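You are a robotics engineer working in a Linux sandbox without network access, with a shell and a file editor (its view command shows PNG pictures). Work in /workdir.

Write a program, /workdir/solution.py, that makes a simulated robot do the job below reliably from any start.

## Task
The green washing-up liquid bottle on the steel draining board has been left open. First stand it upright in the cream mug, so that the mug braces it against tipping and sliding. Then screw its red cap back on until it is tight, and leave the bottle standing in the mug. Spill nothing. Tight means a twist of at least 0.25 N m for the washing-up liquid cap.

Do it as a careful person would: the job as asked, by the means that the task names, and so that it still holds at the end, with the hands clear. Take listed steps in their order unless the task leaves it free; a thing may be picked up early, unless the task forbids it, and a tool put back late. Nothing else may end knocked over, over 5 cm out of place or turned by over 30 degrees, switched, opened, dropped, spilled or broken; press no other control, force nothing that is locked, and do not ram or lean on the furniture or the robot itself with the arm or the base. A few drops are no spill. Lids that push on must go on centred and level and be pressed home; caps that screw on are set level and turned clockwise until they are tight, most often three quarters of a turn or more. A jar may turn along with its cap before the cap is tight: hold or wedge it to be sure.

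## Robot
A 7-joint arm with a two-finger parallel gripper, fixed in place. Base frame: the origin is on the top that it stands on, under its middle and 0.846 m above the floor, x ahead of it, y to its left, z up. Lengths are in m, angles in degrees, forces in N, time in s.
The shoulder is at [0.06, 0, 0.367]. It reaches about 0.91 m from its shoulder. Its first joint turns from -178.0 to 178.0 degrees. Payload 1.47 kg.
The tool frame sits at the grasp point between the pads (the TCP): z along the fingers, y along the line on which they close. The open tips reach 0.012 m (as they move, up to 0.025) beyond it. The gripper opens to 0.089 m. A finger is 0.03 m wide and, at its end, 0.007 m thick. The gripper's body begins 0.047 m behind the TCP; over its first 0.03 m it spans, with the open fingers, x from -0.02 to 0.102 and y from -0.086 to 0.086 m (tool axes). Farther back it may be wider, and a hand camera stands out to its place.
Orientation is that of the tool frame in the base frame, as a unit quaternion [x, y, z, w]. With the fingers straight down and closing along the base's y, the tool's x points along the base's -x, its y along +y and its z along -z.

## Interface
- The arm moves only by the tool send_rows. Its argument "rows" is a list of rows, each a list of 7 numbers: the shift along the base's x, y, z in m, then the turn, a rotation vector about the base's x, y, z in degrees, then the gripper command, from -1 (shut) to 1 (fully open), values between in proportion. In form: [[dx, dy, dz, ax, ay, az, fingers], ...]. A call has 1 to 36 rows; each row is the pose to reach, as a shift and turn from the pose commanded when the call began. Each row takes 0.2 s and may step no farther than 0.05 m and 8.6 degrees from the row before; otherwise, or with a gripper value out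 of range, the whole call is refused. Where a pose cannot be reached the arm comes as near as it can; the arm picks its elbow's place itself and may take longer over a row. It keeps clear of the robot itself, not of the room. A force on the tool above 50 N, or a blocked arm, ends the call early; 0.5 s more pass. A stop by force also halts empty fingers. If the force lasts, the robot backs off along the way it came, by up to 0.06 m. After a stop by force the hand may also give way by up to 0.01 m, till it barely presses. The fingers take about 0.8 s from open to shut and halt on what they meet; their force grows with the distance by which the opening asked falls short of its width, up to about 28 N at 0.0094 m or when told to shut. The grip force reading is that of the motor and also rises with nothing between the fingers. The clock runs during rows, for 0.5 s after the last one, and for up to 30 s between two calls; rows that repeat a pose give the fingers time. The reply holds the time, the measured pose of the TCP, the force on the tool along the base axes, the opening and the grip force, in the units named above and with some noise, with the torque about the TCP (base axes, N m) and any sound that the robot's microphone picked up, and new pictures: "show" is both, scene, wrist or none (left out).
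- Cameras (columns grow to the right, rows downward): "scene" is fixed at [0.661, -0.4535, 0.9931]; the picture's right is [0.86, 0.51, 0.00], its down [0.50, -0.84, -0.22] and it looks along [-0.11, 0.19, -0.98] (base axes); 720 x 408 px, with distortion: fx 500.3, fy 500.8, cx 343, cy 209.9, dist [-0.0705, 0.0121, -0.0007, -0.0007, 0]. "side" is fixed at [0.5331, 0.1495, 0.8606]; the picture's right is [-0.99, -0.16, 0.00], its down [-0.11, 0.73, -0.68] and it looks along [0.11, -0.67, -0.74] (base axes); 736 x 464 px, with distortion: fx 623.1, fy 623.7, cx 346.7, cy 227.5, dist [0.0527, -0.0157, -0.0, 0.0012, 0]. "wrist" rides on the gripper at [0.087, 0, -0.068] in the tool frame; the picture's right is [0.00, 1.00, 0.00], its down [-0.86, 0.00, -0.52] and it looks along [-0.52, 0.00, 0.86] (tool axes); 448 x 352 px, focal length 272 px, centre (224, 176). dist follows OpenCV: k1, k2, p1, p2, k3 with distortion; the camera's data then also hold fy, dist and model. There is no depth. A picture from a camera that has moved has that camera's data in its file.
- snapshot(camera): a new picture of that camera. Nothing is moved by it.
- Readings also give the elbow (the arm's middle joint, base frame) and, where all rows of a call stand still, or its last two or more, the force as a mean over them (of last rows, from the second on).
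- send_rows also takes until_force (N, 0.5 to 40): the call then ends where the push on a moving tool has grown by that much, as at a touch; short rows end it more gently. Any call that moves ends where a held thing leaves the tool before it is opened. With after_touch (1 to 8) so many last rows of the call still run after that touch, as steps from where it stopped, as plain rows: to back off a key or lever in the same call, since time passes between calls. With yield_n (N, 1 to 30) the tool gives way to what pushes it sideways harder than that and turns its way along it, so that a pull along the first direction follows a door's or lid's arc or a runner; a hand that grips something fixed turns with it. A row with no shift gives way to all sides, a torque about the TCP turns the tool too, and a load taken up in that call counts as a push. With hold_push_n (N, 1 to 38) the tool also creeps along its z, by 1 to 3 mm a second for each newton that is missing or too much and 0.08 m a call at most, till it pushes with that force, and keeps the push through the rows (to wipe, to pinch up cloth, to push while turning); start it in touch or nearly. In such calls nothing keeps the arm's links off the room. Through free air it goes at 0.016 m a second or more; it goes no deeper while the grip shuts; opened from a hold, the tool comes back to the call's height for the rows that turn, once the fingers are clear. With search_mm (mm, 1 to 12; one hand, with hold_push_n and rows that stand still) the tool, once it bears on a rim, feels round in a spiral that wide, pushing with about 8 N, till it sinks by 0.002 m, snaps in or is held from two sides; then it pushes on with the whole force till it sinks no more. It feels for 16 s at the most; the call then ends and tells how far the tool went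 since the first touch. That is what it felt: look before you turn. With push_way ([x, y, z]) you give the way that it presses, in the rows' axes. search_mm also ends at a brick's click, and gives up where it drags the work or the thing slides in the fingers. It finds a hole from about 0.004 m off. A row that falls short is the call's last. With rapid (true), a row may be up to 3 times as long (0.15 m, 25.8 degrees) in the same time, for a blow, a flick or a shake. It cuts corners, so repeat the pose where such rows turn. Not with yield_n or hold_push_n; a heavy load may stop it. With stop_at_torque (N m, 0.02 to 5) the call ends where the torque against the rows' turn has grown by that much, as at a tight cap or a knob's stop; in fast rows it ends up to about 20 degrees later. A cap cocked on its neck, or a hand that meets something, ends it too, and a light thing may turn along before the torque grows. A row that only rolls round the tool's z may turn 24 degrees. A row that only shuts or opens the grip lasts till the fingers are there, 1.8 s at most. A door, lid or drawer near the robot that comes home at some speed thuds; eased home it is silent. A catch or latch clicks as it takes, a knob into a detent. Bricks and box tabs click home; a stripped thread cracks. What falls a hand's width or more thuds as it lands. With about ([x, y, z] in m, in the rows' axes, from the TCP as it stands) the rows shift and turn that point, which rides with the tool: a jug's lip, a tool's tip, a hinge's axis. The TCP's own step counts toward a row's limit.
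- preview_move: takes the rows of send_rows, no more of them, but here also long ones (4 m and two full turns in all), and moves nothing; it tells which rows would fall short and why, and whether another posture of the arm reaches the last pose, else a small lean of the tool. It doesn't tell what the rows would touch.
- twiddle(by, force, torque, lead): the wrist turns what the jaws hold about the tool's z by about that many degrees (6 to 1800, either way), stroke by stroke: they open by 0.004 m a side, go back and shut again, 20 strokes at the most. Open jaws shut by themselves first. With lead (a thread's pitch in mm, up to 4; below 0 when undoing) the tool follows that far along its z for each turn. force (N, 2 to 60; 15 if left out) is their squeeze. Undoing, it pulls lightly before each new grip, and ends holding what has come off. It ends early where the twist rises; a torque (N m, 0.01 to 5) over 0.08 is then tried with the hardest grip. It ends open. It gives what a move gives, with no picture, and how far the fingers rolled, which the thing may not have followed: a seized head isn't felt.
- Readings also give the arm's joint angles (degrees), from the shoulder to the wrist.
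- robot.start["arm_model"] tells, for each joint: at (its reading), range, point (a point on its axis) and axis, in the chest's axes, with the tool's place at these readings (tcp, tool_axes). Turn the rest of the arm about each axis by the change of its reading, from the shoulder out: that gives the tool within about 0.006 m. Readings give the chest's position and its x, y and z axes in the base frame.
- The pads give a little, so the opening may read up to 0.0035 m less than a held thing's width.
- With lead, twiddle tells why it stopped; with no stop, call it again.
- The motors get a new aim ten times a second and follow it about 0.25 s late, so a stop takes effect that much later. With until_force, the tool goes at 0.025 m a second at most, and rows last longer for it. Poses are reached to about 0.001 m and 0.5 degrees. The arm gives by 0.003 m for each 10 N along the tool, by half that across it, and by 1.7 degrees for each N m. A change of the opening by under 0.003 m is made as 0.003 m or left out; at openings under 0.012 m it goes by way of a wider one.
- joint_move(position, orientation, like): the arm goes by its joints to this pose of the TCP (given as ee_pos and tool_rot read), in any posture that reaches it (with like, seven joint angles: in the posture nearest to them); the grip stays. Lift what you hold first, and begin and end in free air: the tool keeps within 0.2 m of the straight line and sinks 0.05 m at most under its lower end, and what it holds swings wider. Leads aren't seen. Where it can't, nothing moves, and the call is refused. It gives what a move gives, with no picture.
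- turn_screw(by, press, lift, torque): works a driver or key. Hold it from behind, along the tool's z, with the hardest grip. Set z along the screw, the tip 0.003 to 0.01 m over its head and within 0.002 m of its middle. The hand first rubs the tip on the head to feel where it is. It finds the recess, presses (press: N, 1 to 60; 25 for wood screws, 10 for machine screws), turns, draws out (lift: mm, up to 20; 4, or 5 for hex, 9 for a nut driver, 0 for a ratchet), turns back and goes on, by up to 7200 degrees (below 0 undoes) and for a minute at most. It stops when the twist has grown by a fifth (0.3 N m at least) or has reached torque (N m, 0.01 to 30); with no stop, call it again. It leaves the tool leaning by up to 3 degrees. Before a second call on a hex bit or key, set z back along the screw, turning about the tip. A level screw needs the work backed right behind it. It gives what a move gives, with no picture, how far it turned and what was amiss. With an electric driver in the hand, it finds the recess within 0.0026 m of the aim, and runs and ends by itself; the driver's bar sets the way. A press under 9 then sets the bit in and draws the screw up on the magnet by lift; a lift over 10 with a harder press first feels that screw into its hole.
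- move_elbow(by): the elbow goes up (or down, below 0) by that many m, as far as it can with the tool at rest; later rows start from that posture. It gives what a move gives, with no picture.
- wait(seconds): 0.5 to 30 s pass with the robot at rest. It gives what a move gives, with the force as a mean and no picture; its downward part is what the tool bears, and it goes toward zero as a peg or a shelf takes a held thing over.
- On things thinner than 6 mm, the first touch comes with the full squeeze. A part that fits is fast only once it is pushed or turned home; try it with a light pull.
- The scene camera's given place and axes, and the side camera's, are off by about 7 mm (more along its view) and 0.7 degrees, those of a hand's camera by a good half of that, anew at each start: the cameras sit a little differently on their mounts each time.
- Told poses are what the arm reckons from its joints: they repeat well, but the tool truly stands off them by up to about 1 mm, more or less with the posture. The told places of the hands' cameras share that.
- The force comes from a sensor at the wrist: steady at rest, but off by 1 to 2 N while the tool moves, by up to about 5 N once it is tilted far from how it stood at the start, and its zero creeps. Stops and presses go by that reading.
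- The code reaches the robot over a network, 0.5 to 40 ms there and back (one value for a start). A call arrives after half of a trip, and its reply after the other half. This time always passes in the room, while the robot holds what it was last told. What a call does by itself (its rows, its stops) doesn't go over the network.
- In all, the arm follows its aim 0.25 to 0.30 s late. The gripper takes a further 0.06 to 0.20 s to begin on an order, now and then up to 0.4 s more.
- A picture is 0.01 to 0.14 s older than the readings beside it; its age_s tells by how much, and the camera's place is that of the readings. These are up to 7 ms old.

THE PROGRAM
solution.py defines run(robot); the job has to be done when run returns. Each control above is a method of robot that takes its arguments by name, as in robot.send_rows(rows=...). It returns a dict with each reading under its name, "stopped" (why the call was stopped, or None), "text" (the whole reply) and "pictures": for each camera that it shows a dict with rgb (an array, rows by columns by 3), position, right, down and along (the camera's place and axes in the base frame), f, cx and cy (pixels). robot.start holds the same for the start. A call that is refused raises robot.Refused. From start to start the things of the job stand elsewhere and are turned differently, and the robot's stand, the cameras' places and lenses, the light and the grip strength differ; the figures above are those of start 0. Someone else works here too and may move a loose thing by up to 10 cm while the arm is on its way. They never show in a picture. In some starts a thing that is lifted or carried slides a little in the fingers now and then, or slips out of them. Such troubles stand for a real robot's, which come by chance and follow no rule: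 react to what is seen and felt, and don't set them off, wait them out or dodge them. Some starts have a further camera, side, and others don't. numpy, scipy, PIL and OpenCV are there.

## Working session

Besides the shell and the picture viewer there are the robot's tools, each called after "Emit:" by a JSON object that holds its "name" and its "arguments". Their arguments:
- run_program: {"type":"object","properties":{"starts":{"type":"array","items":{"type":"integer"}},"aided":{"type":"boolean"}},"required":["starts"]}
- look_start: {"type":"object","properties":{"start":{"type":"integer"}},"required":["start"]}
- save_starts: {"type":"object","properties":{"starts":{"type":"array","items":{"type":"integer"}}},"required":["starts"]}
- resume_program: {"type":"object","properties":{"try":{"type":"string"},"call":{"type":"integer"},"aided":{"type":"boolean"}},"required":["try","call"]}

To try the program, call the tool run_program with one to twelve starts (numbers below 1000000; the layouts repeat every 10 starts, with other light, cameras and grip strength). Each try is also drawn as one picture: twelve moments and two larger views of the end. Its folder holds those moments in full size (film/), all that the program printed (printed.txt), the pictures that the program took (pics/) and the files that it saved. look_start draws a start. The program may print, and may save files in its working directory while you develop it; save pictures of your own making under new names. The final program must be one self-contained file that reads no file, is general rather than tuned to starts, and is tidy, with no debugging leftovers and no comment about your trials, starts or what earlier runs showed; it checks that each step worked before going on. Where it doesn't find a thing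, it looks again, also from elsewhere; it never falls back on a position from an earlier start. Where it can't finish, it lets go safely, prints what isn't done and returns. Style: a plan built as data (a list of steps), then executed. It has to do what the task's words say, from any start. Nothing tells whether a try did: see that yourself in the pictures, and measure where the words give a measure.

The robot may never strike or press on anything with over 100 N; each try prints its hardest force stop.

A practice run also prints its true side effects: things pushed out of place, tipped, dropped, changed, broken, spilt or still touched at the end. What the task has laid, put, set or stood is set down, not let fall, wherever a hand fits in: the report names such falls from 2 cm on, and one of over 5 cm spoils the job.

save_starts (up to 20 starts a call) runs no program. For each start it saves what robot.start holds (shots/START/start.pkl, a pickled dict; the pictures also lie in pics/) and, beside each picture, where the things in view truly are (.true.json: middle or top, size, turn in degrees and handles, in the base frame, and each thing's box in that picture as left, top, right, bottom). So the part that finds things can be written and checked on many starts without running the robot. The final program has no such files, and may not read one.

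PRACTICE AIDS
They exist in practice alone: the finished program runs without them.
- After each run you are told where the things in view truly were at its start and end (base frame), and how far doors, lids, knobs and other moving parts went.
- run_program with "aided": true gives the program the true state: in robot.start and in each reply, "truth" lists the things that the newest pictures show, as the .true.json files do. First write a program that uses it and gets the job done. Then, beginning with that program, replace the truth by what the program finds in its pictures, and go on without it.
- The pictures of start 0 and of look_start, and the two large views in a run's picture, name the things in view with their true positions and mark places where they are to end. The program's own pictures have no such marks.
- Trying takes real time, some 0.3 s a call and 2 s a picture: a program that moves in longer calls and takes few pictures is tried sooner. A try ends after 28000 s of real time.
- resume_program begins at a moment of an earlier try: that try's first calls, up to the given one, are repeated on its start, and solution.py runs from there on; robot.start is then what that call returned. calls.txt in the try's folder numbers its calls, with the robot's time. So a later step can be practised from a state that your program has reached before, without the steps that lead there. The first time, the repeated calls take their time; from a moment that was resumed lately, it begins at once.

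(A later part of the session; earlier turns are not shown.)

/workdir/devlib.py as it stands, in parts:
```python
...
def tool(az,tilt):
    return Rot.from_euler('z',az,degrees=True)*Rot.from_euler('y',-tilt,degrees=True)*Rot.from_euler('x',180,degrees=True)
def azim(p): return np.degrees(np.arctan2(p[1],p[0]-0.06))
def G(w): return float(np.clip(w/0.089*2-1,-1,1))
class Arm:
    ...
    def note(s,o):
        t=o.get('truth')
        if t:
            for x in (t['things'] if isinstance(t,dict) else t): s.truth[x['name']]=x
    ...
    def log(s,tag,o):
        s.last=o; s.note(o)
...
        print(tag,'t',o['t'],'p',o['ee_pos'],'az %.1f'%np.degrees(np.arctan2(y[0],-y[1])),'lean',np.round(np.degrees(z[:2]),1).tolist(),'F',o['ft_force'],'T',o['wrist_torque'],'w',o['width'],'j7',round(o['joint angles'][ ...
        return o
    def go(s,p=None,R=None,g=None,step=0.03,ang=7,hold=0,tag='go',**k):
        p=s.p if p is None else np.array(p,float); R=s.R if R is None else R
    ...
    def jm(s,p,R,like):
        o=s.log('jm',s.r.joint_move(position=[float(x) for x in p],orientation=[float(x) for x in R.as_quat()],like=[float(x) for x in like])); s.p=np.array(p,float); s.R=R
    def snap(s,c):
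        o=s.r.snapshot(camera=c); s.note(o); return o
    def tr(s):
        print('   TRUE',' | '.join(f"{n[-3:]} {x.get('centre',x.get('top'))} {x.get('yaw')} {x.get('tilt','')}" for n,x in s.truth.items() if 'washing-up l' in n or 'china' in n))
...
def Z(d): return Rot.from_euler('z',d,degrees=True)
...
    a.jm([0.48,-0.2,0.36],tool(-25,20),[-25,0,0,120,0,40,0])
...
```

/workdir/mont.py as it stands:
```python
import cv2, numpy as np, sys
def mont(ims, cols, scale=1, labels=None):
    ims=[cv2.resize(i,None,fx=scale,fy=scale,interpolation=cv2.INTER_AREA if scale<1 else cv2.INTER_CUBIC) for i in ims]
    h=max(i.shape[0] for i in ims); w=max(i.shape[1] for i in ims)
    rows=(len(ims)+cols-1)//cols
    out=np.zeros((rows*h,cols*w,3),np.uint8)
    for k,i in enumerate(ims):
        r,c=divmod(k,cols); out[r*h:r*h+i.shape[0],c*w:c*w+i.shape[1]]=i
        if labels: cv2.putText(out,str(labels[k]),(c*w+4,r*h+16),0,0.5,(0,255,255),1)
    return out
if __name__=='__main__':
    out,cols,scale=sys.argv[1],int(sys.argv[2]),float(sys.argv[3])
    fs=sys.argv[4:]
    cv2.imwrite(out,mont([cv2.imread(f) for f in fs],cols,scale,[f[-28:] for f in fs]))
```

```bash
cd /workdir; cat runs/004_start0/printed.txt | sed 's/ STOP None {}//; s/ tilt None//; s/ gf .*q / /' | cut -c1-200
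```

```text
   TRUE bottle [0.704, -0.251, 0.151] yaw 149.0 tilt 7 | na mug [0.701, -0.248, 0.059] yaw -151.0 | id cap [0.712, -0.246, 0.238] yaw -7.0 tilt 7
   TRUE bottle [0.709, -0.25, 0.152] yaw 149.0 tilt 10 | na mug [0.701, -0.248, 0.059] yaw -151.0 | id cap [0.724, -0.243, 0.238] yaw -7.0 tilt 10
   TRUE bottle [0.716, -0.237, 0.15] yaw 125.0 tilt 20 | na mug [0.701, -0.248, 0.059] yaw -151.0 | id cap [0.74, -0.219, 0.232] yaw -33.0 tilt 20
   TRUE bottle [0.716, -0.237, 0.15] yaw 125.0 tilt 20 | na mug [0.701, -0.248, 0.059] yaw -151.0 | id cap [0.74, -0.219, 0.232] yaw -33.0 tilt 20
go t 80.2 p [0.7, -0.253, 0.2578] F [-0.2, 0.0, -0.1] T [-0.01, -0.02, -0.01] w 0.0696 [-7, 53, -30, 54, 24, 77, 149] STOP None {'mean force': [-0.12, 0.02, 0.0]}
go t 84.4 p [0.6972, -0.2505, 0.2436] F [-0.1, 0.0, 0.4] T [-0.02, -0.01, -0.01] w 0.0696 [-18, 50, -7, 56, 6, 74, 16]
go t 88.6 p [0.6975, -0.2501, 0.2441] F [-0.1, 0.3, 0.1] T [-0.04, -0.02, -0.01] w 0.0696 [-30, 50, 16, 57, -13, 73, -116]
   TRUE bottle [0.686, -0.263, 0.154] yaw -47.0 tilt 23 | na mug [0.701, -0.247, 0.059] yaw -151.0 | id cap [0.662, -0.288, 0.234] yaw 155.0 tilt 23
go t 89.6 p [0.6601, -0.2848, 0.2423] F [-0.2, -0.2, 0.3] T [0.03, -0.03, -0.01] w 0.0696 [-36, 44, 16, 68, -12, 68, -119]
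go t 91.0 p [0.6601, -0.285, 0.2427] F [0.3, 0.5, 0.8] T [-0.02, -0.02, -0.01] w 0.0397 [-36, 44, 16, 68, -12, 68, -119] STOP None {'mean force': [0.11, 0.24, 0.51]}
go t 92.7 p [0.6601, -0.2854, 0.2434] F [0.6, 0.4, 2.5] T [0.01, -0.16, -0.02] w 0.0323 [-36, 45, 16, 67, -12, 69, -119] STOP None {'mean force': [0.61, 0.22, 1.92]}
   TRUE bottle [0.683, -0.263, 0.152] yaw -41.0 tilt 22 | na mug [0.701, -0.247, 0.059] yaw -151.0 | id cap [0.66, -0.286, 0.233] yaw 162.0 tilt 22
go t 94.7 p [0.662, -0.2879, 0.2408] F [-1.6, -0.5, 15.1] T [0.0, -0.07, 0.0] w 0.0323 [-36, 45, 16, 68, -12, 68, -119] STOP None {'mean force': [-0.7, -0.29, 11.34]}
go t 96.3 p [0.6611, -0.2874, 0.2405] F [-3.2, 0.0, 15.4] T [0.04, 0.13, 0.08] w 0.0323 [-34, 44, 13, 68, -10, 68, -105]
   TRUE bottle [0.688, -0.268, 0.15] yaw -56.0 tilt 23 | na mug [0.707, -0.253, 0.061] yaw -165.0 | id cap [0.66, -0.288, 0.23] yaw 146.0 tilt 24
go t 97.9 p [0.661, -0.2868, 0.2401] F [-2.7, 0.2, 14.4] T [0.04, 0.08, 0.08] w 0.0323 [-32, 44, 11, 68, -8, 68, -91]
   TRUE bottle [0.693, -0.271, 0.151] yaw -71.0 tilt 25 | na mug [0.715, -0.259, 0.062] yaw -180.0 | id cap [0.66, -0.288, 0.23] yaw 131.0 tilt 25
go t 99.7 p [0.6601, -0.2868, 0.239] F [-4.4, 1.4, 15.3] T [0.09, 0.15, 0.09] w 0.032 [-31, 44, 8, 69, -6, 67, -77]
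   TRUE bottle [0.696, -0.276, 0.151] yaw -86.0 tilt 26 | na mug [0.723, -0.265, 0.063] yaw 165.0 | id cap [0.659, -0.288, 0.229] yaw 116.0 tilt 26
go t 101.3 p [0.6605, -0.2859, 0.2378] F [-4.1, 1.6, 14.3] T [0.11, 0.07, 0.09] w 0.032 [-29, 44, 5, 68, -4, 67, -63]
   TRUE bottle [0.7, -0.281, 0.151] yaw -101.0 tilt 28 | na mug [0.731, -0.272, 0.065] yaw 149.0 | id cap [0.659, -0.287, 0.228] yaw 100.0 tilt 28
go t 102.9 p [0.6606, -0.2866, 0.2364] F [-4.0, 1.8, 14.3] T [0.13, 0.06, 0.11] w 0.0317 [-27, 44, 3, 68, -2, 67, -49]
   TRUE bottle [0.703, -0.287, 0.151] yaw -116.0 tilt 30 | na mug [0.737, -0.281, 0.066] yaw 134.0 | id cap [0.659, -0.287, 0.227] yaw 86.0 tilt 30
go t 104.9 p [0.6616, -0.2894, 0.236] F [-7.0, 0.6, 24.3] T [-0.02, -0.01, 0.07] w 0.0312 [-27, 44, 2, 69, -2, 66, -49] STOP None {'mean force': [-6.41, 0.89, 22.19]}
go t 106.5 p [0.6615, -0.2884, 0.2336] F [-7.8, 2.2, 23.6] T [-0.09, -0.01, 0.07] w 0.0307 [-25, 44, 0, 69, 0, 66, -35]
   TRUE bottle [0.705, -0.293, 0.152] yaw -130.0 tilt 32 | na mug [0.745, -0.289, 0.068] yaw 118.0 | id cap [0.66, -0.289, 0.226] yaw 72.0 tilt 32
go t 108.3 p [0.6592, -0.2847, 0.2125] F [-1.3, 1.2, 1.8] T [0.0, 0.02, 0.07] w 0.0296 [-24, 45, -3, 70, 2, 65, -21]
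   TRUE bottle [0.718, -0.294, 0.145] yaw -145.0 tilt 46 | na mug [0.78, -0.294, 0.075] yaw 100.0 | id cap [0.656, -0.284, 0.206] yaw 58.0 tilt 46
go t 110.3 p [0.6607, -0.2843, 0.1799] F [-2.0, 1.9, 3.2] T [-0.02, -0.28, 0.15] w 0.0291 [-22, 47, -5, 72, 5, 60, -8]
   TRUE bottle [0.73, -0.309, 0.131] yaw -152.0 tilt 61 | na mug [0.807, -0.325, 0.08] yaw 84.0 | id cap [0.658, -0.283, 0.174] yaw 49.0 tilt 61
go t 112.1 p [0.6588, -0.285, 0.1422] F [-1.1, 1.3, 1.2] T [-0.14, -0.23, 0.09] w 0.0291 [-20, 50, -8, 74, 7, 56, 6]
   TRUE bottle [0.726, -0.331, 0.112] yaw -151.0 tilt 74 | na mug [0.802, -0.382, 0.089] yaw 48.0 | id cap [0.657, -0.284, 0.136] yaw 43.0 tilt 73
go t 113.9 p [0.6595, -0.2854, 0.1067] F [-0.1, 1.1, 1.3] T [-0.16, -0.22, 0.16] w 0.0291 [-18, 54, -10, 73, 10, 53, 19]
   TRUE bottle [0.715, -0.349, 0.094] yaw -147.0 tilt 85 | na mug [0.776, -0.419, 0.089] yaw 36.0 | id cap [0.657, -0.283, 0.102] yaw 37.0 tilt 85
go t 115.9 p [0.6607, -0.2857, 0.0772] F [-10.8, 6.8, 21.9] T [0.05, 0.11, 0.07] w 0.0291 [-19, 58, -10, 72, 11, 51, 19] STOP None {'mean force': [-3.28, 2.97, 7.73]}
go t 117.4 p [0.6627, -0.2873, 0.0772] F [-2.1, 1.5, 3.6] T [0.01, -0.01, 0.08] w 0.0291 [-18, 58, -11, 71, 12, 52, 24] STOP stopped in row 3: the torque grew by the amount asked; the commanded pose i
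   TRUE bottle [0.711, -0.356, 0.081] yaw -137.0 tilt 95 | na mug [0.768, -0.432, 0.089] yaw 31.0 | id cap [0.661, -0.285, 0.073] yaw 39.0 tilt 95
go t 119.2 p [0.6656, -0.2907, 0.077] F [-2.1, 1.1, 4.5] T [-0.01, 0.0, 0.09] w 0.0291 [-17, 60, -13, 69, 14, 53, 33] STOP stopped in row 5: the torque grew by the amount asked; the commanded pose is 
   TRUE bottle [0.701, -0.367, 0.081] yaw -147.0 tilt 95 | na mug [0.745, -0.451, 0.089] yaw 21.0 | id cap [0.664, -0.288, 0.073] yaw 29.0 tilt 95
go t 120.9 p [0.6686, -0.2941, 0.0774] F [-1.6, 1.4, 4.4] T [-0.02, 0.06, 0.08] w 0.0291 [-17, 61, -14, 67, 16, 54, 42] STOP stopped in row 4: the torque grew by the amount asked; the commanded pose i
   TRUE bottle [0.691, -0.375, 0.081] yaw -156.0 tilt 95 | na mug [0.721, -0.465, 0.089] yaw 11.0 | id cap [0.667, -0.292, 0.073] yaw 19.0 tilt 95
go t 122.7 p [0.6711, -0.2972, 0.0772] F [-2.1, 1.4, 4.8] T [-0.05, 0.02, 0.08] w 0.0291 [-16, 62, -16, 65, 17, 55, 49] STOP stopped in row 5: the torque grew by the amount asked; the commanded pose i
   TRUE bottle [0.682, -0.381, 0.081] yaw -164.0 tilt 95 | na mug [0.699, -0.474, 0.089] yaw 3.0 | id cap [0.67, -0.294, 0.073] yaw 11.0 tilt 95
go t 124.4 p [0.6736, -0.2996, 0.0774] F [-1.9, 1.4, 5.4] T [-0.02, 0.02, 0.05] w 0.0291 [-16, 63, -17, 64, 18, 56, 56] STOP stopped in row 4: the torque grew by the amount asked; the commanded pose i
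   TRUE bottle [0.674, -0.384, 0.081] yaw -171.0 tilt 95 | na mug [0.678, -0.478, 0.09] yaw -4.0 | id cap [0.673, -0.297, 0.073] yaw 4.0 tilt 95
```

```bash
cd /workdir
python3 - <<'E'
s=open('devlib.py').read()
a=s.index("        print(tag,"); b=s.index("        return o\n    def go")
s=s[:a]+"""        R=Rot.from_quat(o['tool_rot']); y=R.apply([0,1,0]); z=R.apply([0,0,1])
        print(tag,'t',o['t'],'p',o['ee_pos'],'az %.1f'%np.degrees(np.arctan2(y[0],-y[1])),'lean',np.round(np.degrees(z[:2]),1).tolist(),'F',o['ft_force'],'T',o['wrist_torque'],'w',o['width'],'j7',round(o['joint angles'][6]),(o['stopped'] or '')[:60],*[l for l in o['text'].split('\\n') if 'sound' in l or 'heard' in l])
"""+s[b:]
s=s.replace("""f"{n[-6:]} {x.get('centre',x.get('top'))} yaw {x.get('yaw')} tilt {x.get('tilt')}\"""","""f"{n[-3:]} {x.get('centre',x.get('top'))} {x.get('yaw')} {x.get('tilt','')}\"""")
s+='''    def B(s): return np.array(s.truth['washing-up liquid bottle']['centre'])
    def M(s): return np.array(s.truth['china mug']['top'])
    def C(s): return np.array(s.truth['washing-up liquid cap']['centre'])
    def btilt(s): return s.truth['washing-up liquid bottle']['tilt']
    def byaw(s): return s.truth['washing-up liquid bottle']['yaw']
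def Z(d): return Rot.from_euler('z',d,degrees=True)
def U(az): return np.array([np.cos(np.radians(az)),np.sin(np.radians(az)),0])
def wrap(a,m=360): return (a+m/2)%m-m/2
def bottle_in(a):
    B=a.B(); M=a.M()
    az=azim(B); az+=np.clip(wrap(a.byaw()-az,180),-30,30); u=U(az)
    a.jm([0.48,-0.2,0.36],tool(-25,20),[-25,0,0,120,0,40,0])
    N=np.array([B[0],B[1],0.243])-0.0067*u
    a.go(N-0.03*u+[0,0,0.04],tool(az,45),g=G(0.05),show='wrist')
    a.go(N,step=0.015,g=G(0.04),hold=1)
    a.go(g=-1,hold=3,show='wrist',tag='close'); a.tr()
    a.go(a.p+[0,0,0.02],step=0.01,show='wrist'); a.tr()
    a.go(a.p-0.05*u+[0,0,0.095],step=0.02)
    u=U(azim(M))
    a.go(np.array([M[0],M[1],a.p[2]])-0.0067*u,tool(azim(M),45),step=0.02,hold=1,show='wrist'); a.snap('side'); a.tr()
    d=a.M()-a.B(); d[2]=0; a.go(a.p+d)
    a.go(a.p+[0,0,-0.125],step=0.005,until_force=3,show='wrist'); a.tr()
    a.go(g=G(0.05),hold=3,show='wrist'); a.tr()
    a.go(a.p+[0,0,0.05],show='wrist'); a.tr()
'''
open('devlib.py','w').write(s)
E
cat > e4.py <<'E'
def run(robot):
    a=Arm(robot); C=a.C()
    bottle_in(a)
    a.go([C[0],C[1],0.3],tool(azim(C),0))
    a.go([C[0],C[1],0.10],g=G(0.045))
    a.go([C[0],C[1],0.079],step=0.005,hold=1)
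    a.go(g=-1,hold=3,show='wrist');a.tr()
    a.go([C[0],C[1],0.29]);a.snap('side');a.tr()
    B=a.B()
    a.go([B[0],B[1],0.29],tool(140,0),show='wrist',hold=1); a.tr()
    a.go(a.p+[0,0,-0.02],show='wrist',hold=1); a.tr()
    a.go(a.p+[0,0,-0.025],step=0.001,until_force=3,show='wrist'); a.tr()
    for i in range(4): a.go(a.p+[0,0,-0.001],hold=2)
    print(robot.preview_move(rows=[[0,0,0,0,0,0,-1]])['text'])
    for i in range(4):
        a.go(R=Z(-55)*a.R,ang=8,hold_push_n=8,stop_at_torque=0.35,show='wrist'); a.tr()
E
cat devlib.py e4.py > solution.py
```

```text
(no output)
```

Emit:
{"name": "run_program", "arguments": {"starts": [0], "aided": true}}

```text
start 0: the program ran to its end; ended at 58 s after 30 calls; force stops 0; side effects: dish soap/cap is still touched; picture: runs/005_start0/film.png
truly, at the start (base frame, m): washing-up liquid bottle middle [0.733, -0.46, 0.143], turned -173.0 degrees; china mug top [0.7, -0.247, 0.059], turned -152.0 degrees; mug middle [0.684, -0.256, 0.099], turned -152.0 degrees; washing-up liquid cap middle [0.594, -0.368, 0.06], turned 135.0 degrees
truly, at the end (base frame, m): washing-up liquid bottle middle [0.701, -0.249, 0.15], turned 167.0 degrees; china mug top [0.7, -0.247, 0.059], turned -152.0 degrees; washing-up liquid cap middle [0.701, -0.249, 0.238], turned 90.0 degrees; mug middle [0.684, -0.256, 0.099], turned -152.0 degrees
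0.059] -152.0  | cap [0.593, -0.368, 0.06] 135.0 0
go t 35.1 p [0.5925, -0.3678, 0.2896] az -34.7 lean [-0.3, 0.5] F [0.1, -0.1, -0.3] T [0.02, 0.02, 0.0] w 0.0296 j7 -8 
   TRUE tle [0.701, -0.248, 0.15] 170.0 0 | mug [0.7, -0.247, 0.059] -152.0  | cap [0.593, -0.368, 0.27] 135.0 0
go t 41.0 p [0.7002, -0.248, 0.2899] az 139.9 lean [0.4, -0.4] F [-0.2, -0.1, 0.0] T [0.01, -0.02, -0.01] w 0.0296 j7 -158 
   TRUE tle [0.701, -0.248, 0.15] 170.0 0 | mug [0.7, -0.247, 0.059] -152.0  | cap [0.7, -0.248, 0.27] -50.0 0
go t 42.0 p [0.7002, -0.2471, 0.2694] az 139.8 lean [0.3, -0.5] F [-0.3, -0.1, -0.1] T [0.01, -0.04, -0.01] w 0.0296 j7 -158 
   TRUE tle [0.701, -0.248, 0.15] 170.0 0 | mug [0.7, -0.247, 0.059] -152.0  | cap [0.699, -0.247, 0.25] -50.0 0
go t 45.3 p [0.7011, -0.248, 0.2595] az 139.8 lean [0.4, -0.4] F [-0.1, -0.1, 0.6] T [-0.01, -0.03, 0.0] w 0.0296 j7 -158 stopped in row 14: the force on the tool changed by as much 
   TRUE tle [0.701, -0.248, 0.15] 170.0 0 | mug [0.7, -0.247, 0.059] -152.0  | cap [0.7, -0.248, 0.24] -50.0 0
go t 46.5 p [0.7012, -0.2481, 0.2595] az 139.8 lean [0.4, -0.4] F [0.0, -0.1, 2.3] T [-0.02, -0.02, 0.0] w 0.0296 j7 -158 
go t 47.7 p [0.7009, -0.2475, 0.2595] az 139.8 lean [0.3, -0.6] F [0.0, -0.4, 3.5] T [-0.03, -0.02, 0.0] w 0.0296 j7 -157 
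go t 48.9 p [0.7011, -0.2479, 0.2595] az 139.8 lean [0.3, -0.6] F [-0.1, -0.3, 4.1] T [0.01, -0.03, 0.0] w 0.0296 j7 -158 
go t 50.0 p [0.7014, -0.2481, 0.2595] az 139.8 lean [0.4, -0.4] F [-0.4, -0.3, 6.0] T [0.06, 0.1, 0.0] w 0.0296 j7 -158 
every row is in reach
go t 52.1 p [0.701, -0.2476, 0.2591] az 85.1 lean [0.1, -0.7] F [-1.0, -0.4, 8.2] T [0.04, 0.12, 0.01] w 0.0296 j7 -106 
   TRUE tle [0.701, -0.248, 0.15] 169.0 1 | mug [0.7, -0.247, 0.059] -152.0  | cap [0.701, -0.247, 0.24] -105.0 1
go t 54.1 p [0.7007, -0.2487, 0.2584] az 30.3 lean [-0.2, -0.1] F [-1.1, -0.2, 7.5] T [0.0, 0.03, 0.01] w 0.0296 j7 -54 
   TRUE tle [0.701, -0.249, 0.15] 169.0 0 | mug [0.7, -0.247, 0.059] -152.0  | cap [0.701, -0.249, 0.239] -160.0 0
go t 56.0 p [0.7005, -0.2484, 0.2578] az -25.0 lean [0.0, 0.1] F [-1.0, 0.0, 7.9] T [0.05, 0.08, 0.02] w 0.0296 j7 -1 
   TRUE tle [0.701, -0.249, 0.15] 168.0 0 | mug [0.7, -0.247, 0.059] -152.0  | cap [0.701, -0.249, 0.238] 145.0 0
go t 58.0 p [0.7007, -0.2477, 0.257] az -79.7 lean [0.3, 0.2] F [-0.3, 0.0, 7.2] T [-0.03, 0.05, 0.01] w 0.0296 j7 51 
   TRUE tle [0.701, -0.249, 0.15] 167.0 0 | mug [0.7, -0.247, 0.059] -152.0  | cap [0.701, -0.249, 0.238] 90.0 0
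```

```bash
cd /workdir; d=$(ls -d runs/* | tail -1); echo $d; head -36 $d/printed.txt | cut -c1-200; tail -1 $d/calls.txt
```

```text
runs/005_start0
jm t 3.9 p [0.4796, -0.1999, 0.36] az -25.0 lean [17.6, -8.2] F [-0.4, 0.1, 0.2] T [-0.01, -0.05, 0.0] w 0.0888 j7 0 
go t 7.0 p [0.6962, -0.4577, 0.2822] az -4.2 lean [40.3, -2.9] F [-0.8, -0.3, 0.2] T [0.03, -0.06, 0.04] w 0.0499 j7 -68 
go t 8.6 p [0.7266, -0.459, 0.2431] az -4.3 lean [40.3, -3.0] F [-0.8, -0.4, 0.3] T [0.04, -0.06, 0.04] w 0.04 j7 -66 
close t 10.4 p [0.7266, -0.459, 0.2431] az -4.3 lean [40.4, -2.9] F [-0.7, -0.1, 0.4] T [0.07, -0.06, 0.03] w 0.0168 j7 -66 
   TRUE tle [0.733, -0.459, 0.143] -173.0 0 | mug [0.7, -0.247, 0.059] -152.0  | cap [0.594, -0.368, 0.06] 135.0 0
go t 11.6 p [0.7261, -0.4594, 0.2621] az -4.2 lean [40.3, -2.9] F [-1.0, -0.3, -0.9] T [0.03, -0.1, 0.04] w 0.0168 j7 -64 
   TRUE tle [0.732, -0.46, 0.163] -173.0 0 | mug [0.7, -0.247, 0.059] -152.0  | cap [0.594, -0.368, 0.06] 135.0 0
go t 13.4 p [0.6758, -0.4559, 0.3575] az -4.2 lean [40.3, -2.9] F [-0.5, -0.2, -0.8] T [0.01, -0.02, 0.03] w 0.0168 j7 -63 
go t 16.4 p [0.6938, -0.2445, 0.358] az -21.0 lean [37.8, -14.5] F [-0.5, -0.5, -0.8] T [0.05, -0.05, 0.06] w 0.0168 j7 -15 
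   TRUE tle [0.699, -0.247, 0.258] 171.0 0 | mug [0.7, -0.247, 0.059] -152.0  | cap [0.594, -0.368, 0.06] 135.0 0
go t 17.2 p [0.6945, -0.2446, 0.3574] az -21.1 lean [37.8, -14.6] F [-0.5, -0.4, -0.7] T [0.04, -0.03, 0.06] w 0.0168 j7 -15 
go t 22.6 p [0.6952, -0.245, 0.2497] az -21.1 lean [38.0, -14.7] F [-0.3, -0.6, 0.6] T [0.02, -0.09, 0.05] w 0.0168 j7 -23 stopped in row 24: the force on the tool changed by as much 
   TRUE tle [0.701, -0.248, 0.15] 171.0 0 | mug [0.7, -0.247, 0.059] -152.0  | cap [0.594, -0.368, 0.06] 135.0 0
go t 24.4 p [0.6949, -0.244, 0.2496] az -21.1 lean [37.8, -14.4] F [-0.6, -0.4, 0.3] T [0.05, -0.03, 0.07] w 0.0499 j7 -23 
   TRUE tle [0.701, -0.248, 0.15] 170.0 0 | mug [0.7, -0.247, 0.059] -152.0  | cap [0.594, -0.368, 0.06] 135.0 0
go t 25.4 p [0.6948, -0.2446, 0.2998] az -21.0 lean [37.7, -14.3] F [-0.3, -0.5, 0.2] T [0.06, -0.02, 0.06] w 0.0499 j7 -20 
   TRUE tle [0.701, -0.248, 0.15] 170.0 0 | mug [0.7, -0.247, 0.059] -152.0  | cap [0.594, -0.368, 0.06] 135.0 0
go t 27.4 p [0.5935, -0.367, 0.3003] az -34.7 lean [-0.2, 0.5] F [0.0, 0.1, 0.2] T [-0.01, 0.0, -0.01] w 0.0499 j7 -7 
go t 29.4 p [0.5943, -0.3682, 0.1004] az -34.8 lean [-0.2, 0.4] F [-0.1, -0.2, 0.1] T [0.02, -0.01, 0.0] w 0.0448 j7 -10 
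go t 31.1 p [0.5937, -0.3683, 0.0789] az -34.7 lean [-0.2, 0.4] F [-0.3, 0.1, 0.1] T [-0.01, -0.04, 0.0] w 0.0448 j7 -10 
go t 32.9 p [0.5937, -0.3683, 0.0789] az -34.7 lean [-0.2, 0.4] F [-0.1, 0.0, -0.1] T [0.0, -0.02, 0.0] w 0.0296 j7 -10 
   TRUE tle [0.701, -0.248, 0.15] 170.0 0 | mug [0.7, -0.247, 0.059] -152.0  | cap [0.593, -0.368, 0.06] 135.0 0
go t 35.1 p [0.5925, -0.3678, 0.2896] az -34.7 lean [-0.3, 0.5] F [0.1, -0.1, -0.3] T [0.02, 0.02, 0.0] w 0.0296 j7 -8 
   TRUE tle [0.701, -0.248, 0.15] 170.0 0 | mug [0.7, -0.247, 0.059] -152.0  | cap [0.593, -0.368, 0.27] 135.0 0
go t 41.0 p [0.7002, -0.248, 0.2899] az 139.9 lean [0.4, -0.4] F [-0.2, -0.1, 0.0] T [0.01, -0.02, -0.01] w 0.0296 j7 -158 
   TRUE tle [0.701, -0.248, 0.15] 170.0 0 | mug [0.7, -0.247, 0.059] -152.0  | cap [0.7, -0.248, 0.27] -50.0 0
go t 42.0 p [0.7002, -0.2471, 0.2694] az 139.8 lean [0.3, -0.5] F [-0.3, -0.1, -0.1] T [0.01, -0.04, -0.01] w 0.0296 j7 -158 
   TRUE tle [0.701, -0.248, 0.15] 170.0 0 | mug [0.7, -0.247, 0.059] -152.0  | cap [0.699, -0.247, 0.25] -50.0 0
go t 45.3 p [0.7011, -0.248, 0.2595] az 139.8 lean [0.4, -0.4] F [-0.1, -0.1, 0.6] T [-0.01, -0.03, 0.0] w 0.0296 j7 -158 stopped in row 14: the force on the tool changed by as much 
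   TRUE tle [0.701, -0.248, 0.15] 170.0 0 | mug [0.7, -0.247, 0.059] -152.0  | cap [0.7, -0.248, 0.24] -50.0 0
go t 46.5 p [0.7012, -0.2481, 0.2595] az 139.8 lean [0.4, -0.4] F [0.0, -0.1, 2.3] T [-0.02, -0.02, 0.0] w 0.0296 j7 -158 
go t 47.7 p [0.7009, -0.2475, 0.2595] az 139.8 lean [0.3, -0.6] F [0.0, -0.4, 3.5] T [-0.03, -0.02, 0.0] w 0.0296 j7 -157 
go t 48.9 p [0.7011, -0.2479, 0.2595] az 139.8 lean [0.3, -0.6] F [-0.1, -0.3, 4.1] T [0.01, -0.03, 0.0] w 0.0296 j7 -158 
go t 50.0 p [0.7014, -0.2481, 0.2595] az 139.8 lean [0.4, -0.4] F [-0.4, -0.3, 6.0] T [0.06, 0.1, 0.0] w 0.0296 j7 -158 
every row is in reach
go t 52.1 p [0.701, -0.2476, 0.2591] az 85.1 lean [0.1, -0.7] F [-1.0, -0.4, 8.2] T [0.04, 0.12, 0.01] w 0.0296 j7 -106 
30 58.0 s send_rows
```

```bash
cd /workdir; cat > e5.py <<'E'
def run(robot):
    a=Arm(robot)
    for F in (20,35):
        a.go(hold=10,hold_push_n=F,show='wrist'); a.tr()
    for i in range(12):
        a.go(R=Z(-10)*a.R,ang=2.5,hold_push_n=F,stop_at_torque=0.4,show='wrist'); a.tr()
        if a.btilt()>5: return
E
cat devlib.py e5.py > solution.py
cat > last.sh <<'E'
d=$(ls -d /workdir/runs/* | sort -V | tail -1); echo $d; head -${1:-60} $d/printed.txt | cut -c1-220; tail -1 $d/calls.txt
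E
chmod +x last.sh
```

```text
(no output)
```

Emit:
{"name": "resume_program", "arguments": {"try": "runs/005_start0", "call": 30, "aided": true}}

```text
start 0: the program ran to its end; ended at 82 s after 14 calls; force stops 0; side effects: dish soap is still touched; dish soap/cap is still touched; picture: runs/006_start0/film.png
truly, at the start (base frame, m): washing-up liquid bottle middle [0.733, -0.46, 0.143], turned -173.0 degrees; china mug top [0.7, -0.247, 0.059], turned -152.0 degrees; mug middle [0.684, -0.256, 0.099], turned -152.0 degrees; washing-up liquid cap middle [0.594, -0.368, 0.06], turned 135.0 degrees
truly, at the end (base frame, m): washing-up liquid bottle middle [0.707, -0.243, 0.15], turned 128.0 degrees; china mug top [0.7, -0.248, 0.059], turned -152.0 degrees; washing-up liquid cap middle [0.705, -0.245, 0.237], turned 22.0 degrees; mug middle [0.684, -0.256, 0.099], turned -152.0 degrees
truly, parts that move: pedal bin lid turns from 0 (shut) to 75 (open) degrees: -0 at the start, -0 to -0 on the way, -0 at the end
 35.0] T [0.02, 0.47, 0.11] w 0.0291 j7 70 
   TRUE tle [0.704, -0.248, 0.15] 159.0 1 | mug [0.7, -0.247, 0.059] -152.0  | cap [0.704, -0.25, 0.238] 71.0 1
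go t 68.2 p [0.7039, -0.2489, 0.2432] az -109.6 lean [1.0, -0.0] F [-5.1, 2.6, 34.8] T [0.21, 0.63, 0.11] w 0.0296 j7 79 
   TRUE tle [0.704, -0.247, 0.15] 156.0 1 | mug [0.7, -0.247, 0.059] -152.0  | cap [0.704, -0.248, 0.237] 56.0 1
go t 69.6 p [0.7046, -0.2475, 0.2426] az -119.3 lean [1.0, -0.2] F [-5.0, 3.1, 34.6] T [0.27, 0.52, 0.14] w 0.0301 j7 88 
   TRUE tle [0.705, -0.245, 0.15] 149.0 0 | mug [0.7, -0.247, 0.059] -152.0  | cap [0.706, -0.246, 0.237] 45.0 0
go t 71.2 p [0.705, -0.2472, 0.2414] az -129.4 lean [1.3, -0.0] F [-4.4, 3.3, 34.4] T [0.26, 0.28, 0.14] w 0.0307 j7 98 
   TRUE tle [0.706, -0.245, 0.15] 144.0 1 | mug [0.7, -0.247, 0.059] -152.0  | cap [0.707, -0.246, 0.237] 39.0 1
go t 72.6 p [0.7056, -0.2466, 0.2413] az -139.3 lean [1.5, 0.2] F [-4.2, 4.5, 34.4] T [0.4, 0.33, 0.09] w 0.0307 j7 107 
   TRUE tle [0.707, -0.244, 0.15] 135.0 1 | mug [0.7, -0.247, 0.059] -152.0  | cap [0.707, -0.246, 0.238] 30.0 1
go t 74.0 p [0.7058, -0.2472, 0.2408] az -149.2 lean [1.7, 0.2] F [-3.7, 3.9, 33.7] T [0.34, 0.23, 0.15] w 0.0312 j7 116 
   TRUE tle [0.708, -0.244, 0.15] 128.0 2 | mug [0.7, -0.247, 0.059] -152.0  | cap [0.708, -0.247, 0.238] 24.0 2
go t 75.4 p [0.7063, -0.2466, 0.239] az -159.4 lean [1.8, 0.1] F [-2.7, 3.7, 33.6] T [0.25, 0.14, 0.09] w 0.0317 j7 126 
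   TRUE tle [0.708, -0.244, 0.15] 127.0 2 | mug [0.7, -0.247, 0.059] -152.0  | cap [0.707, -0.247, 0.238] 22.0 2
go t 77.0 p [0.7061, -0.2465, 0.2372] az -169.3 lean [1.7, -0.1] F [-2.5, 4.5, 33.2] T [0.39, 0.17, 0.09] w 0.0312 j7 136 
   TRUE tle [0.708, -0.244, 0.15] 126.0 2 | mug [0.7, -0.247, 0.059] -152.0  | cap [0.706, -0.247, 0.238] 21.0 2
go t 79.0 p [0.7067, -0.2467, 0.2357] az -179.4 lean [1.7, -0.2] F [-1.5, 4.1, 33.6] T [0.29, 0.12, 0.05] w 0.0317 j7 146 
   TRUE tle [0.708, -0.245, 0.15] 123.0 2 | mug [0.7, -0.247, 0.059] -152.0  | cap [0.706, -0.248, 0.238] 18.0 2
go t 80.4 p [0.7073, -0.2463, 0.2337] az 170.5 lean [2.2, -0.3] F [-0.6, 3.8, 33.1] T [0.27, 0.05, 0.0] w 0.0312 j7 155 
   TRUE tle [0.708, -0.245, 0.15] 122.0 2 | mug [0.7, -0.248, 0.059] -152.0  | cap [0.706, -0.247, 0.238] 18.0 2
go t 81.8 p [0.7074, -0.245, 0.23] az 160.1 lean [2.3, 0.3] F [1.1, 4.7, 25.2] T [0.33, 0.08, -0.13] w 0.0291 j7 164 
   TRUE tle [0.707, -0.243, 0.15] 127.0 1 | mug [0.7, -0.248, 0.059] -152.0  | cap [0.705, -0.244, 0.238] 22.0 1
```

```bash
cd /workdir; ./last.sh 10; python3 mont.py v/a.png 4 1 $(ls runs/006_start0/pics/*wrist.png | sed -n '1,3p;5p;7p;9p;11p;14p')
```

```text
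/workdir/runs/006_start0
go t 60.8 p [0.7019, -0.2485, 0.257] az -79.9 lean [0.5, -0.1] F [-2.9, 0.5, 19.7] T [0.01, 0.31, -0.02] w 0.0296 j7 51 
   TRUE tle [0.702, -0.249, 0.15] 167.0 0 | mug [0.7, -0.247, 0.059] -152.0  | cap [0.702, -0.249, 0.238] 90.0 0
go t 63.6 p [0.7045, -0.2501, 0.2458] az -79.8 lean [1.4, -0.6] F [-4.0, 0.9, 31.5] T [-0.07, 0.23, -0.03] w 0.0296 j7 50 
   TRUE tle [0.703, -0.25, 0.15] 168.0 1 | mug [0.7, -0.247, 0.059] -152.0  | cap [0.704, -0.251, 0.238] 91.0 1
go t 65.0 p [0.7045, -0.2504, 0.2445] az -89.8 lean [1.3, -0.5] F [-5.2, 1.1, 34.4] T [-0.02, 0.4, 0.07] w 0.0296 j7 60 
   TRUE tle [0.704, -0.25, 0.15] 165.0 1 | mug [0.7, -0.248, 0.059] -152.0  | cap [0.705, -0.251, 0.238] 81.0 1
go t 66.6 p [0.7042, -0.2497, 0.2438] az -99.6 lean [1.0, -0.2] F [-4.7, 1.6, 35.0] T [0.02, 0.47, 0.11] w 0.0291 j7 70 
   TRUE tle [0.704, -0.248, 0.15] 159.0 1 | mug [0.7, -0.247, 0.059] -152.0  | cap [0.704, -0.25, 0.238] 71.0 1
go t 68.2 p [0.7039, -0.2489, 0.2432] az -109.6 lean [1.0, -0.0] F [-5.1, 2.6, 34.8] T [0.21, 0.63, 0.11] w 0.0296 j7 79 
   TRUE tle [0.704, -0.247, 0.15] 156.0 1 | mug [0.7, -0.247, 0.059] -152.0  | cap [0.704, -0.248, 0.237] 56.0 1
44 81.8 s send_rows
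```

View /workdir/v/a.png

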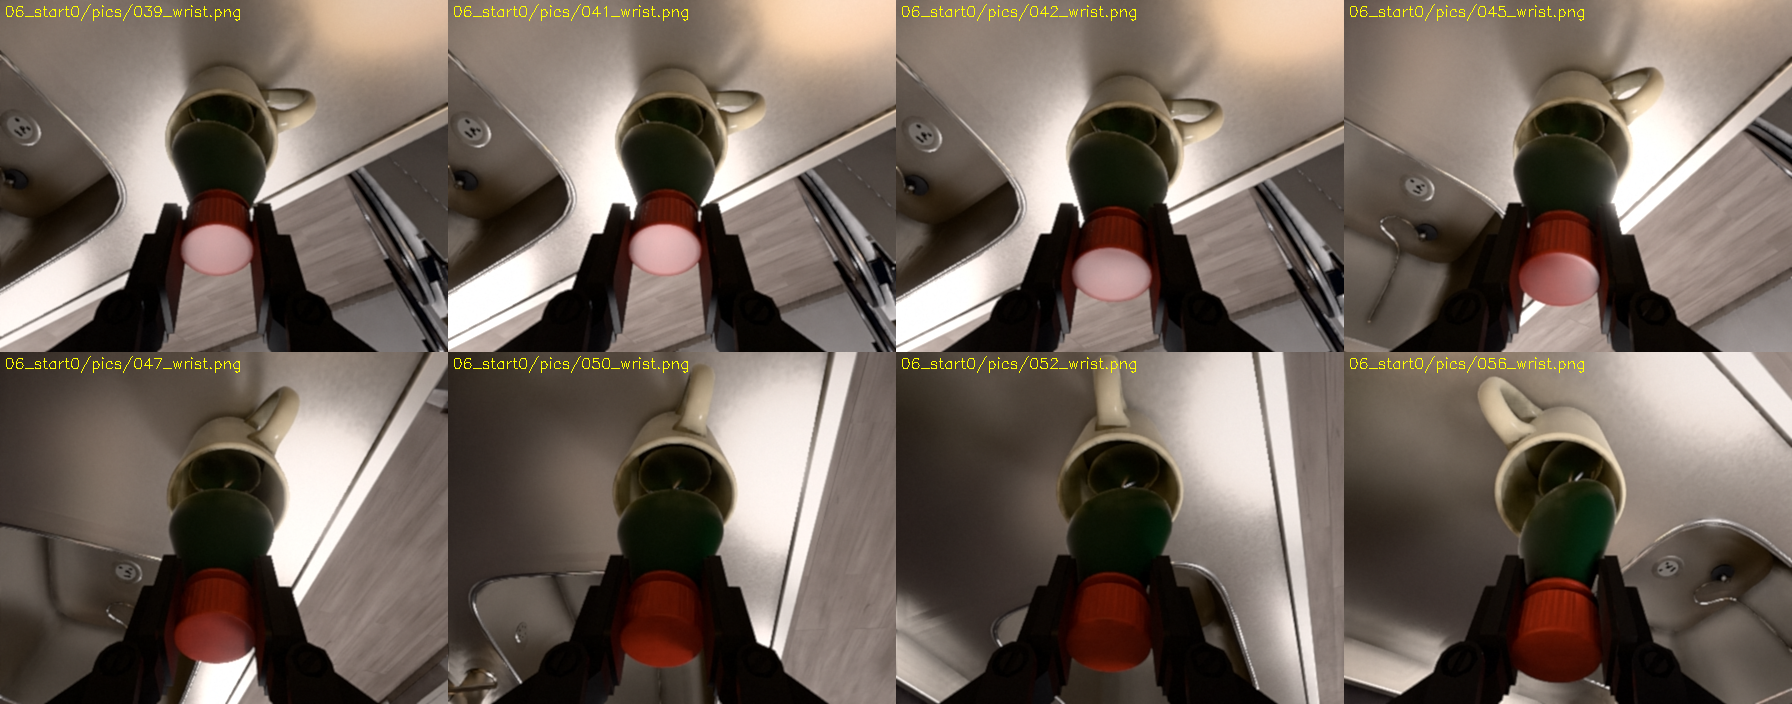

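```bash
cd /workdir; python3 -c "import mujoco" ; cat >> devlib.py <<'E'
def cop(a,z=0.059):
    o=a.last; F=np.array(o.get('mean force',o['ft_force']))-[-0.15,0,0]; T=np.array(o['wrist_torque'])-[0,-0.02,0]; h=o['ee_pos'][2]-z
    return np.array([(-h*F[0]-T[1]),(T[0]-h*F[1])])/(F[2]+1)
def brief(a,tag=''):
    o=a.last; t=a.truth; b=t['washing-up liquid bottle']; c=t['washing-up liquid cap']; m=t['china mug']
    y=Rot.from_quat(o['tool_rot']).apply([0,1,0]); az=np.degrees(np.arctan2(y[0],-y[1]))
    print(tag,o['t'],np.round(np.array(o['ee_pos'])*1000,1).tolist(),'F',o['ft_force'],'T',o['wrist_torque'],'cop',np.round(cop(a)*1000).tolist(),'w',o['width'],'| B',[round(v*1000) for v in b['centre']],b['yaw'],b['tilt'],'c-b',wrap(c['yaw']-b['yaw']),'g-c %.0f'%wrap(az-c['yaw']),'M',[round(v*1000) for v in m['top']],m['yaw'],(o['stopped'] or '')[8:40])
def quiet(a):
    def log(tag,o): a.last=o; a.note(o); return o
    a.log=log
E
cat > e6.py <<'E'
def run(robot):
    a=Arm(robot); quiet(a)
    F=18
    a.go(a.p+[-0.0015,0.0005,0],hold=10,hold_push_n=F,show='wrist'); brief(a)
    for i in range(3):
        c=cop(a); a.go(a.p-np.r_[c,0]*0.07,hold=2,show='wrist'); brief(a,'c')
    for i in range(20):
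        c=cop(a)
        a.go(a.p-np.r_[c,0]*0.07,R=Z(-5)*a.R,ang=2.5,hold_push_n=F,stop_at_torque=0.4,show='wrist'); brief(a)
        if a.btilt()>5: return
E
cat devlib.py e6.py > solution.py
```

```text
(no output)
```

Emit:
{"name": "resume_program", "arguments": {"try": "runs/005_start0", "call": 30, "aided": true}}

```text
start 0: the program ran to its end; ended at 86 s after 24 calls; force stops 0; side effects: dish soap/cap is still touched; picture: runs/007_start0/film.png
truly, at the start (base frame, m): washing-up liquid bottle middle [0.733, -0.46, 0.143], turned -173.0 degrees; china mug top [0.7, -0.247, 0.059], turned -152.0 degrees; mug middle [0.684, -0.256, 0.099], turned -152.0 degrees; washing-up liquid cap middle [0.594, -0.368, 0.06], turned 135.0 degrees
truly, at the end (base frame, m): washing-up liquid bottle middle [0.702, -0.249, 0.15], turned 99.0 degrees; china mug top [0.7, -0.247, 0.059], turned -152.0 degrees; washing-up liquid cap middle [0.702, -0.249, 0.237], turned -10.0 degrees; mug middle [0.684, -0.256, 0.099], turned -152.0 degrees
 T [-0.04, 0.23, 0.09] cop [-2.0, -1.0] w 0.0296 | B [702, -249, 150] 166.0 0 c-b -106.0 g-c -170 M [700, -247, 59] -152.0 
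 71.9 [702.3, -247.8, 256.5] F [-2.0, -0.3, 18.5] T [-0.1, 0.24, 0.09] cop [5.0, -2.0] w 0.0296 | B [702, -249, 150] 163.0 0 c-b -108.0 g-c -170 M [700, -247, 59] -152.0 
 73.1 [701.6, -247.2, 256.5] F [-1.0, -0.6, 18.2] T [0.01, 0.24, 0.05] cop [-5.0, 7.0] w 0.0296 | B [701, -249, 150] 158.0 0 c-b -108.0 g-c -170 M [700, -247, 59] -152.0 
 74.2 [702.5, -247.7, 256.4] F [-1.1, 0.5, 18.1] T [0.06, 0.19, 0.11] cop [-1.0, -2.0] w 0.0296 | B [702, -249, 150] 154.0 0 c-b -109.0 g-c -170 M [700, -247, 59] -152.0 
 75.2 [702.6, -247.4, 256.4] F [-1.6, 0.0, 18.4] T [0.11, 0.25, 0.07] cop [1.0, 6.0] w 0.0296 | B [702, -249, 150] 149.0 0 c-b -109.0 g-c -170 M [700, -247, 59] -152.0 
 76.2 [702.0, -248.1, 256.4] F [-1.3, 0.0, 17.1] T [0.06, 0.24, 0.07] cop [-2.0, 3.0] w 0.0296 | B [701, -249, 150] 143.0 0 c-b -108.0 g-c -170 M [700, -247, 59] -152.0 
 77.2 [702.4, -247.9, 256.4] F [-1.6, 0.0, 18.4] T [0.06, 0.27, 0.08] cop [-0.0, 3.0] w 0.0296 | B [702, -249, 150] 139.0 0 c-b -109.0 g-c -170 M [700, -247, 59] -152.0 
 78.2 [702.4, -247.8, 256.3] F [-1.7, 0.2, 18.6] T [0.07, 0.27, 0.09] cop [1.0, 2.0] w 0.0296 | B [702, -249, 150] 134.0 0 c-b -109.0 g-c -170 M [700, -247, 59] -152.0 
 79.4 [702.5, -247.8, 256.3] F [-1.0, 0.4, 17.2] T [0.1, 0.16, 0.09] cop [-1.0, 1.0] w 0.0296 | B [701, -249, 150] 129.0 0 c-b -109.0 g-c -170 M [700, -247, 59] -152.0 
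 80.4 [702.7, -247.7, 256.3] F [-0.9, 0.5, 18.4] T [0.11, 0.15, 0.08] cop [-1.0, 1.0] w 0.0296 | B [702, -248, 150] 124.0 0 c-b -109.0 g-c -170 M [700, -247, 59] -152.0 
 81.5 [702.6, -248.0, 256.3] F [-0.8, 0.5, 17.0] T [0.12, 0.13, 0.07] cop [-1.0, 1.0] w 0.0296 | B [702, -249, 150] 119.0 0 c-b -108.0 g-c -170 M [700, -247, 59] -152.0 
 82.7 [702.9, -247.7, 256.5] F [-0.9, 0.5, 18.1] T [0.13, 0.12, 0.07] cop [0.0, 2.0] w 0.0296 | B [702, -248, 150] 114.0 0 c-b -108.0 g-c -170 M [700, -247, 59] -152.0 
 83.9 [702.9, -247.7, 256.5] F [-0.9, 0.2, 18.1] T [0.04, 0.12, 0.09] cop [0.0, 0.0] w 0.0296 | B [702, -248, 150] 109.0 0 c-b -109.0 g-c -170 M [700, -247, 59] -152.0 
 84.9 [702.9, -248.0, 256.5] F [-0.8, 0.1, 16.4] T [0.04, 0.12, 0.11] cop [-1.0, 1.0] w 0.0296 | B [702, -248, 150] 104.0 0 c-b -108.0 g-c -171 M [700, -247, 59] -152.0 
 86.1 [702.7, -248.1, 256.5] F [-0.6, 0.7, 18.1] T [0.1, 0.04, 0.09] cop [2.0, -2.0] w 0.0296 | B [702, -249, 150] 99.0 0 c-b -108.0 g-c -171 M [700, -247, 59] -152.0
```

```bash
cd /workdir; ./last.sh 13
```

```text
/workdir/runs/007_start0
 60.8 [700.4, -247.7, 256.9] F [-1.1, -0.1, 18.2] T [0.04, 0.25, -0.02] cop [-5.0, 0.0] w 0.0296 | B [701, -249, 150] 167.0 0 c-b -77.0 g-c -170 M [700, -247, 59] -152.0 
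c 62.0 [700.8, -248.3, 256.9] F [-1.8, 0.6, 18.2] T [0.05, 0.27, -0.02] cop [1.0, -3.0] w 0.0296 | B [701, -249, 150] 167.0 0 c-b -77.0 g-c -170 M [700, -247, 59] -152.0 
c 63.2 [700.8, -248.2, 256.9] F [-1.6, 0.5, 18.2] T [0.0, 0.24, -0.02] cop [1.0, -4.0] w 0.0296 | B [701, -249, 150] 167.0 0 c-b -77.0 g-c -170 M [700, -247, 59] -152.0 
c 64.4 [700.8, -248.2, 256.9] F [-1.3, 0.3, 18.1] T [0.02, 0.26, -0.02] cop [-1.0, -2.0] w 0.0296 | B [701, -249, 150] 167.0 0 c-b -77.0 g-c -170 M [700, -247, 59] -152.0 
 65.4 [701.0, -247.9, 256.9] F [-1.1, -0.3, 18.1] T [-0.06, 0.21, 0.02] cop [-2.0, -0.0] w 0.0296 | B [701, -249, 150] 167.0 0 c-b -82.0 g-c -170 M [700, -247, 59] -152.0 
 66.4 [700.8, -248.0, 256.8] F [-1.1, 0.0, 18.3] T [-0.02, 0.31, 0.01] cop [-7.0, -1.0] w 0.0296 | B [701, -249, 150] 167.0 0 c-b -87.0 g-c -170 M [700, -247, 59] -152.0 
 67.4 [701.7, -248.1, 256.8] F [-1.8, 0.3, 18.1] T [-0.01, 0.3, 0.01] cop [0.0, -4.0] w 0.0296 | B [701, -249, 150] 167.0 0 c-b -92.0 g-c -170 M [700, -247, 59] -152.0 
 68.6 [701.6, -247.8, 256.8] F [-1.4, -0.1, 18.3] T [-0.06, 0.33, 0.02] cop [-5.0, -2.0] w 0.0296 | B [701, -249, 150] 167.0 0 c-b -97.0 g-c -170 M [700, -247, 59] -152.0 
 69.6 [702.2, -247.7, 256.7] F [-2.1, 0.0, 18.1] T [-0.01, 0.36, 0.02] cop [0.0, -1.0] w 0.0296 | B [702, -249, 150] 166.0 0 c-b -101.0 g-c -170 M [700, -247, 59] -152.0 
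 70.9 [702.2, -248.2, 256.6] F [-1.2, -0.1, 17.8] T [-0.04, 0.23, 0.09] cop [-2.0, -1.0] w 0.0296 | B [702, -249, 150] 166.0 0 c-b -106.0 g-c -170 M [700, -247, 59] -152.0 
 71.9 [702.3, -247.8, 256.5] F [-2.0, -0.3, 18.5] T [-0.1, 0.24, 0.09] cop [5.0, -2.0] w 0.0296 | B [702, -249, 150] 163.0 0 c-b -108.0 g-c -170 M [700, -247, 59] -152.0 
 73.1 [701.6, -247.2, 256.5] F [-1.0, -0.6, 18.2] T [0.01, 0.24, 0.05] cop [-5.0, 7.0] w 0.0296 | B [701, -249, 150] 158.0 0 c-b -108.0 g-c -170 M [700, -247, 59] -152.0 
 74.2 [702.5, -247.7, 256.4] F [-1.1, 0.5, 18.1] T [0.06, 0.19, 0.11] cop [-1.0, -2.0] w 0.0296 | B [702, -249, 150] 154.0 0 c-b -109.0 g-c -170 M [700, -247, 59] -152.0 
54 86.1 s send_rows
```

```bash
cd /workdir; cat > e7.py <<'E'
def run(robot):
    a=Arm(robot); quiet(a)
    for i in range(26):
        c=cop(a)
        a.go(a.p-np.r_[c*0.07,0.002],hold=1,show='wrist' if i%4==0 else 'none'); o=a.last
        print(o['t'],o['ee_pos'][2],o['ft_force'],o['width'],o['grip_force'],o['stopped'])
        if a.btilt()>5 or o['ft_force'][2]>46: return
E
cat devlib.py e7.py > solution.py
```

```text
(no output)
```

Emit:
{"name": "resume_program", "arguments": {"try": "runs/005_start0", "call": 29, "aided": true}}

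```text
start 0: the program ran to its end; ended at 82 s after 26 calls; force stops 0; side effects: dish soap/cap is still touched; picture: runs/008_start0/film.png
truly, at the start (base frame, m): washing-up liquid bottle middle [0.733, -0.46, 0.143], turned -173.0 degrees; china mug top [0.7, -0.247, 0.059], turned -152.0 degrees; mug middle [0.684, -0.256, 0.099], turned -152.0 degrees; washing-up liquid cap middle [0.594, -0.368, 0.06], turned 135.0 degrees
truly, at the end (base frame, m): washing-up liquid bottle middle [0.702, -0.249, 0.15], turned 169.0 degrees; china mug top [0.7, -0.248, 0.059], turned -152.0 degrees; washing-up liquid cap middle [0.703, -0.249, 0.238], turned 146.0 degrees; mug middle [0.684, -0.256, 0.099], turned -152.0 degrees
truly, parts that move: pedal bin lid turns from 0 (shut) to 75 (open) degrees: -0 at the start, -0 to -0 on the way, -0 at the end
57.0 0.2576 [-0.6, 0.4, 10.0] 0.0296 28.2 None
58.0 0.2576 [-1.2, 0.3, 11.2] 0.0296 28.1 None
59.0 0.2576 [-1.1, 0.6, 13.4] 0.0296 27.2 None
60.0 0.2576 [-1.5, 0.9, 15.4] 0.0296 27.9 None
61.0 0.2575 [-1.8, 0.9, 17.5] 0.0296 27.5 None
62.0 0.2575 [-1.1, 0.5, 19.7] 0.0296 27.6 None
63.0 0.2575 [-1.2, 0.7, 21.9] 0.0296 27.8 None
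64.0 0.2575 [-1.7, 1.0, 24.1] 0.0296 28.1 None
65.0 0.2576 [-2.0, 0.5, 26.0] 0.0296 27.8 None
66.0 0.2576 [-1.6, 0.3, 27.9] 0.0296 27.6 None
66.9 0.2576 [-1.8, 0.4, 30.0] 0.0296 27.8 None
67.9 0.2575 [-1.5, 0.9, 31.9] 0.0296 27.9 None
68.9 0.2575 [-1.7, 0.7, 34.0] 0.0296 27.9 None
69.9 0.2573 [-1.5, 0.5, 36.0] 0.0296 28.3 None
70.9 0.2454 [1.0, -0.4, 24.9] 0.0291 28.1 None
71.9 0.2454 [-0.4, 0.0, 27.6] 0.0291 27.7 None
72.9 0.2453 [-1.5, 0.3, 30.1] 0.0291 27.6 None
73.9 0.2453 [-1.0, 0.2, 32.1] 0.0291 27.6 None
74.9 0.2452 [-1.6, 0.5, 34.0] 0.0291 27.5 None
75.8 0.245 [-1.7, 0.5, 35.9] 0.0291 27.4 None
76.8 0.2448 [-2.1, 0.9, 37.9] 0.0291 27.6 None
77.8 0.2445 [-1.8, 0.4, 39.1] 0.0291 27.9 None
78.8 0.2317 [1.4, -1.0, 27.1] 0.0291 27.4 None
79.8 0.2317 [0.2, -0.4, 29.5] 0.0291 28.2 None
80.8 0.2315 [-0.6, 0.0, 31.9] 0.0291 27.7 None
81.8 0.2314 [-1.3, 0.4, 33.9] 0.0296 28.1 None
```

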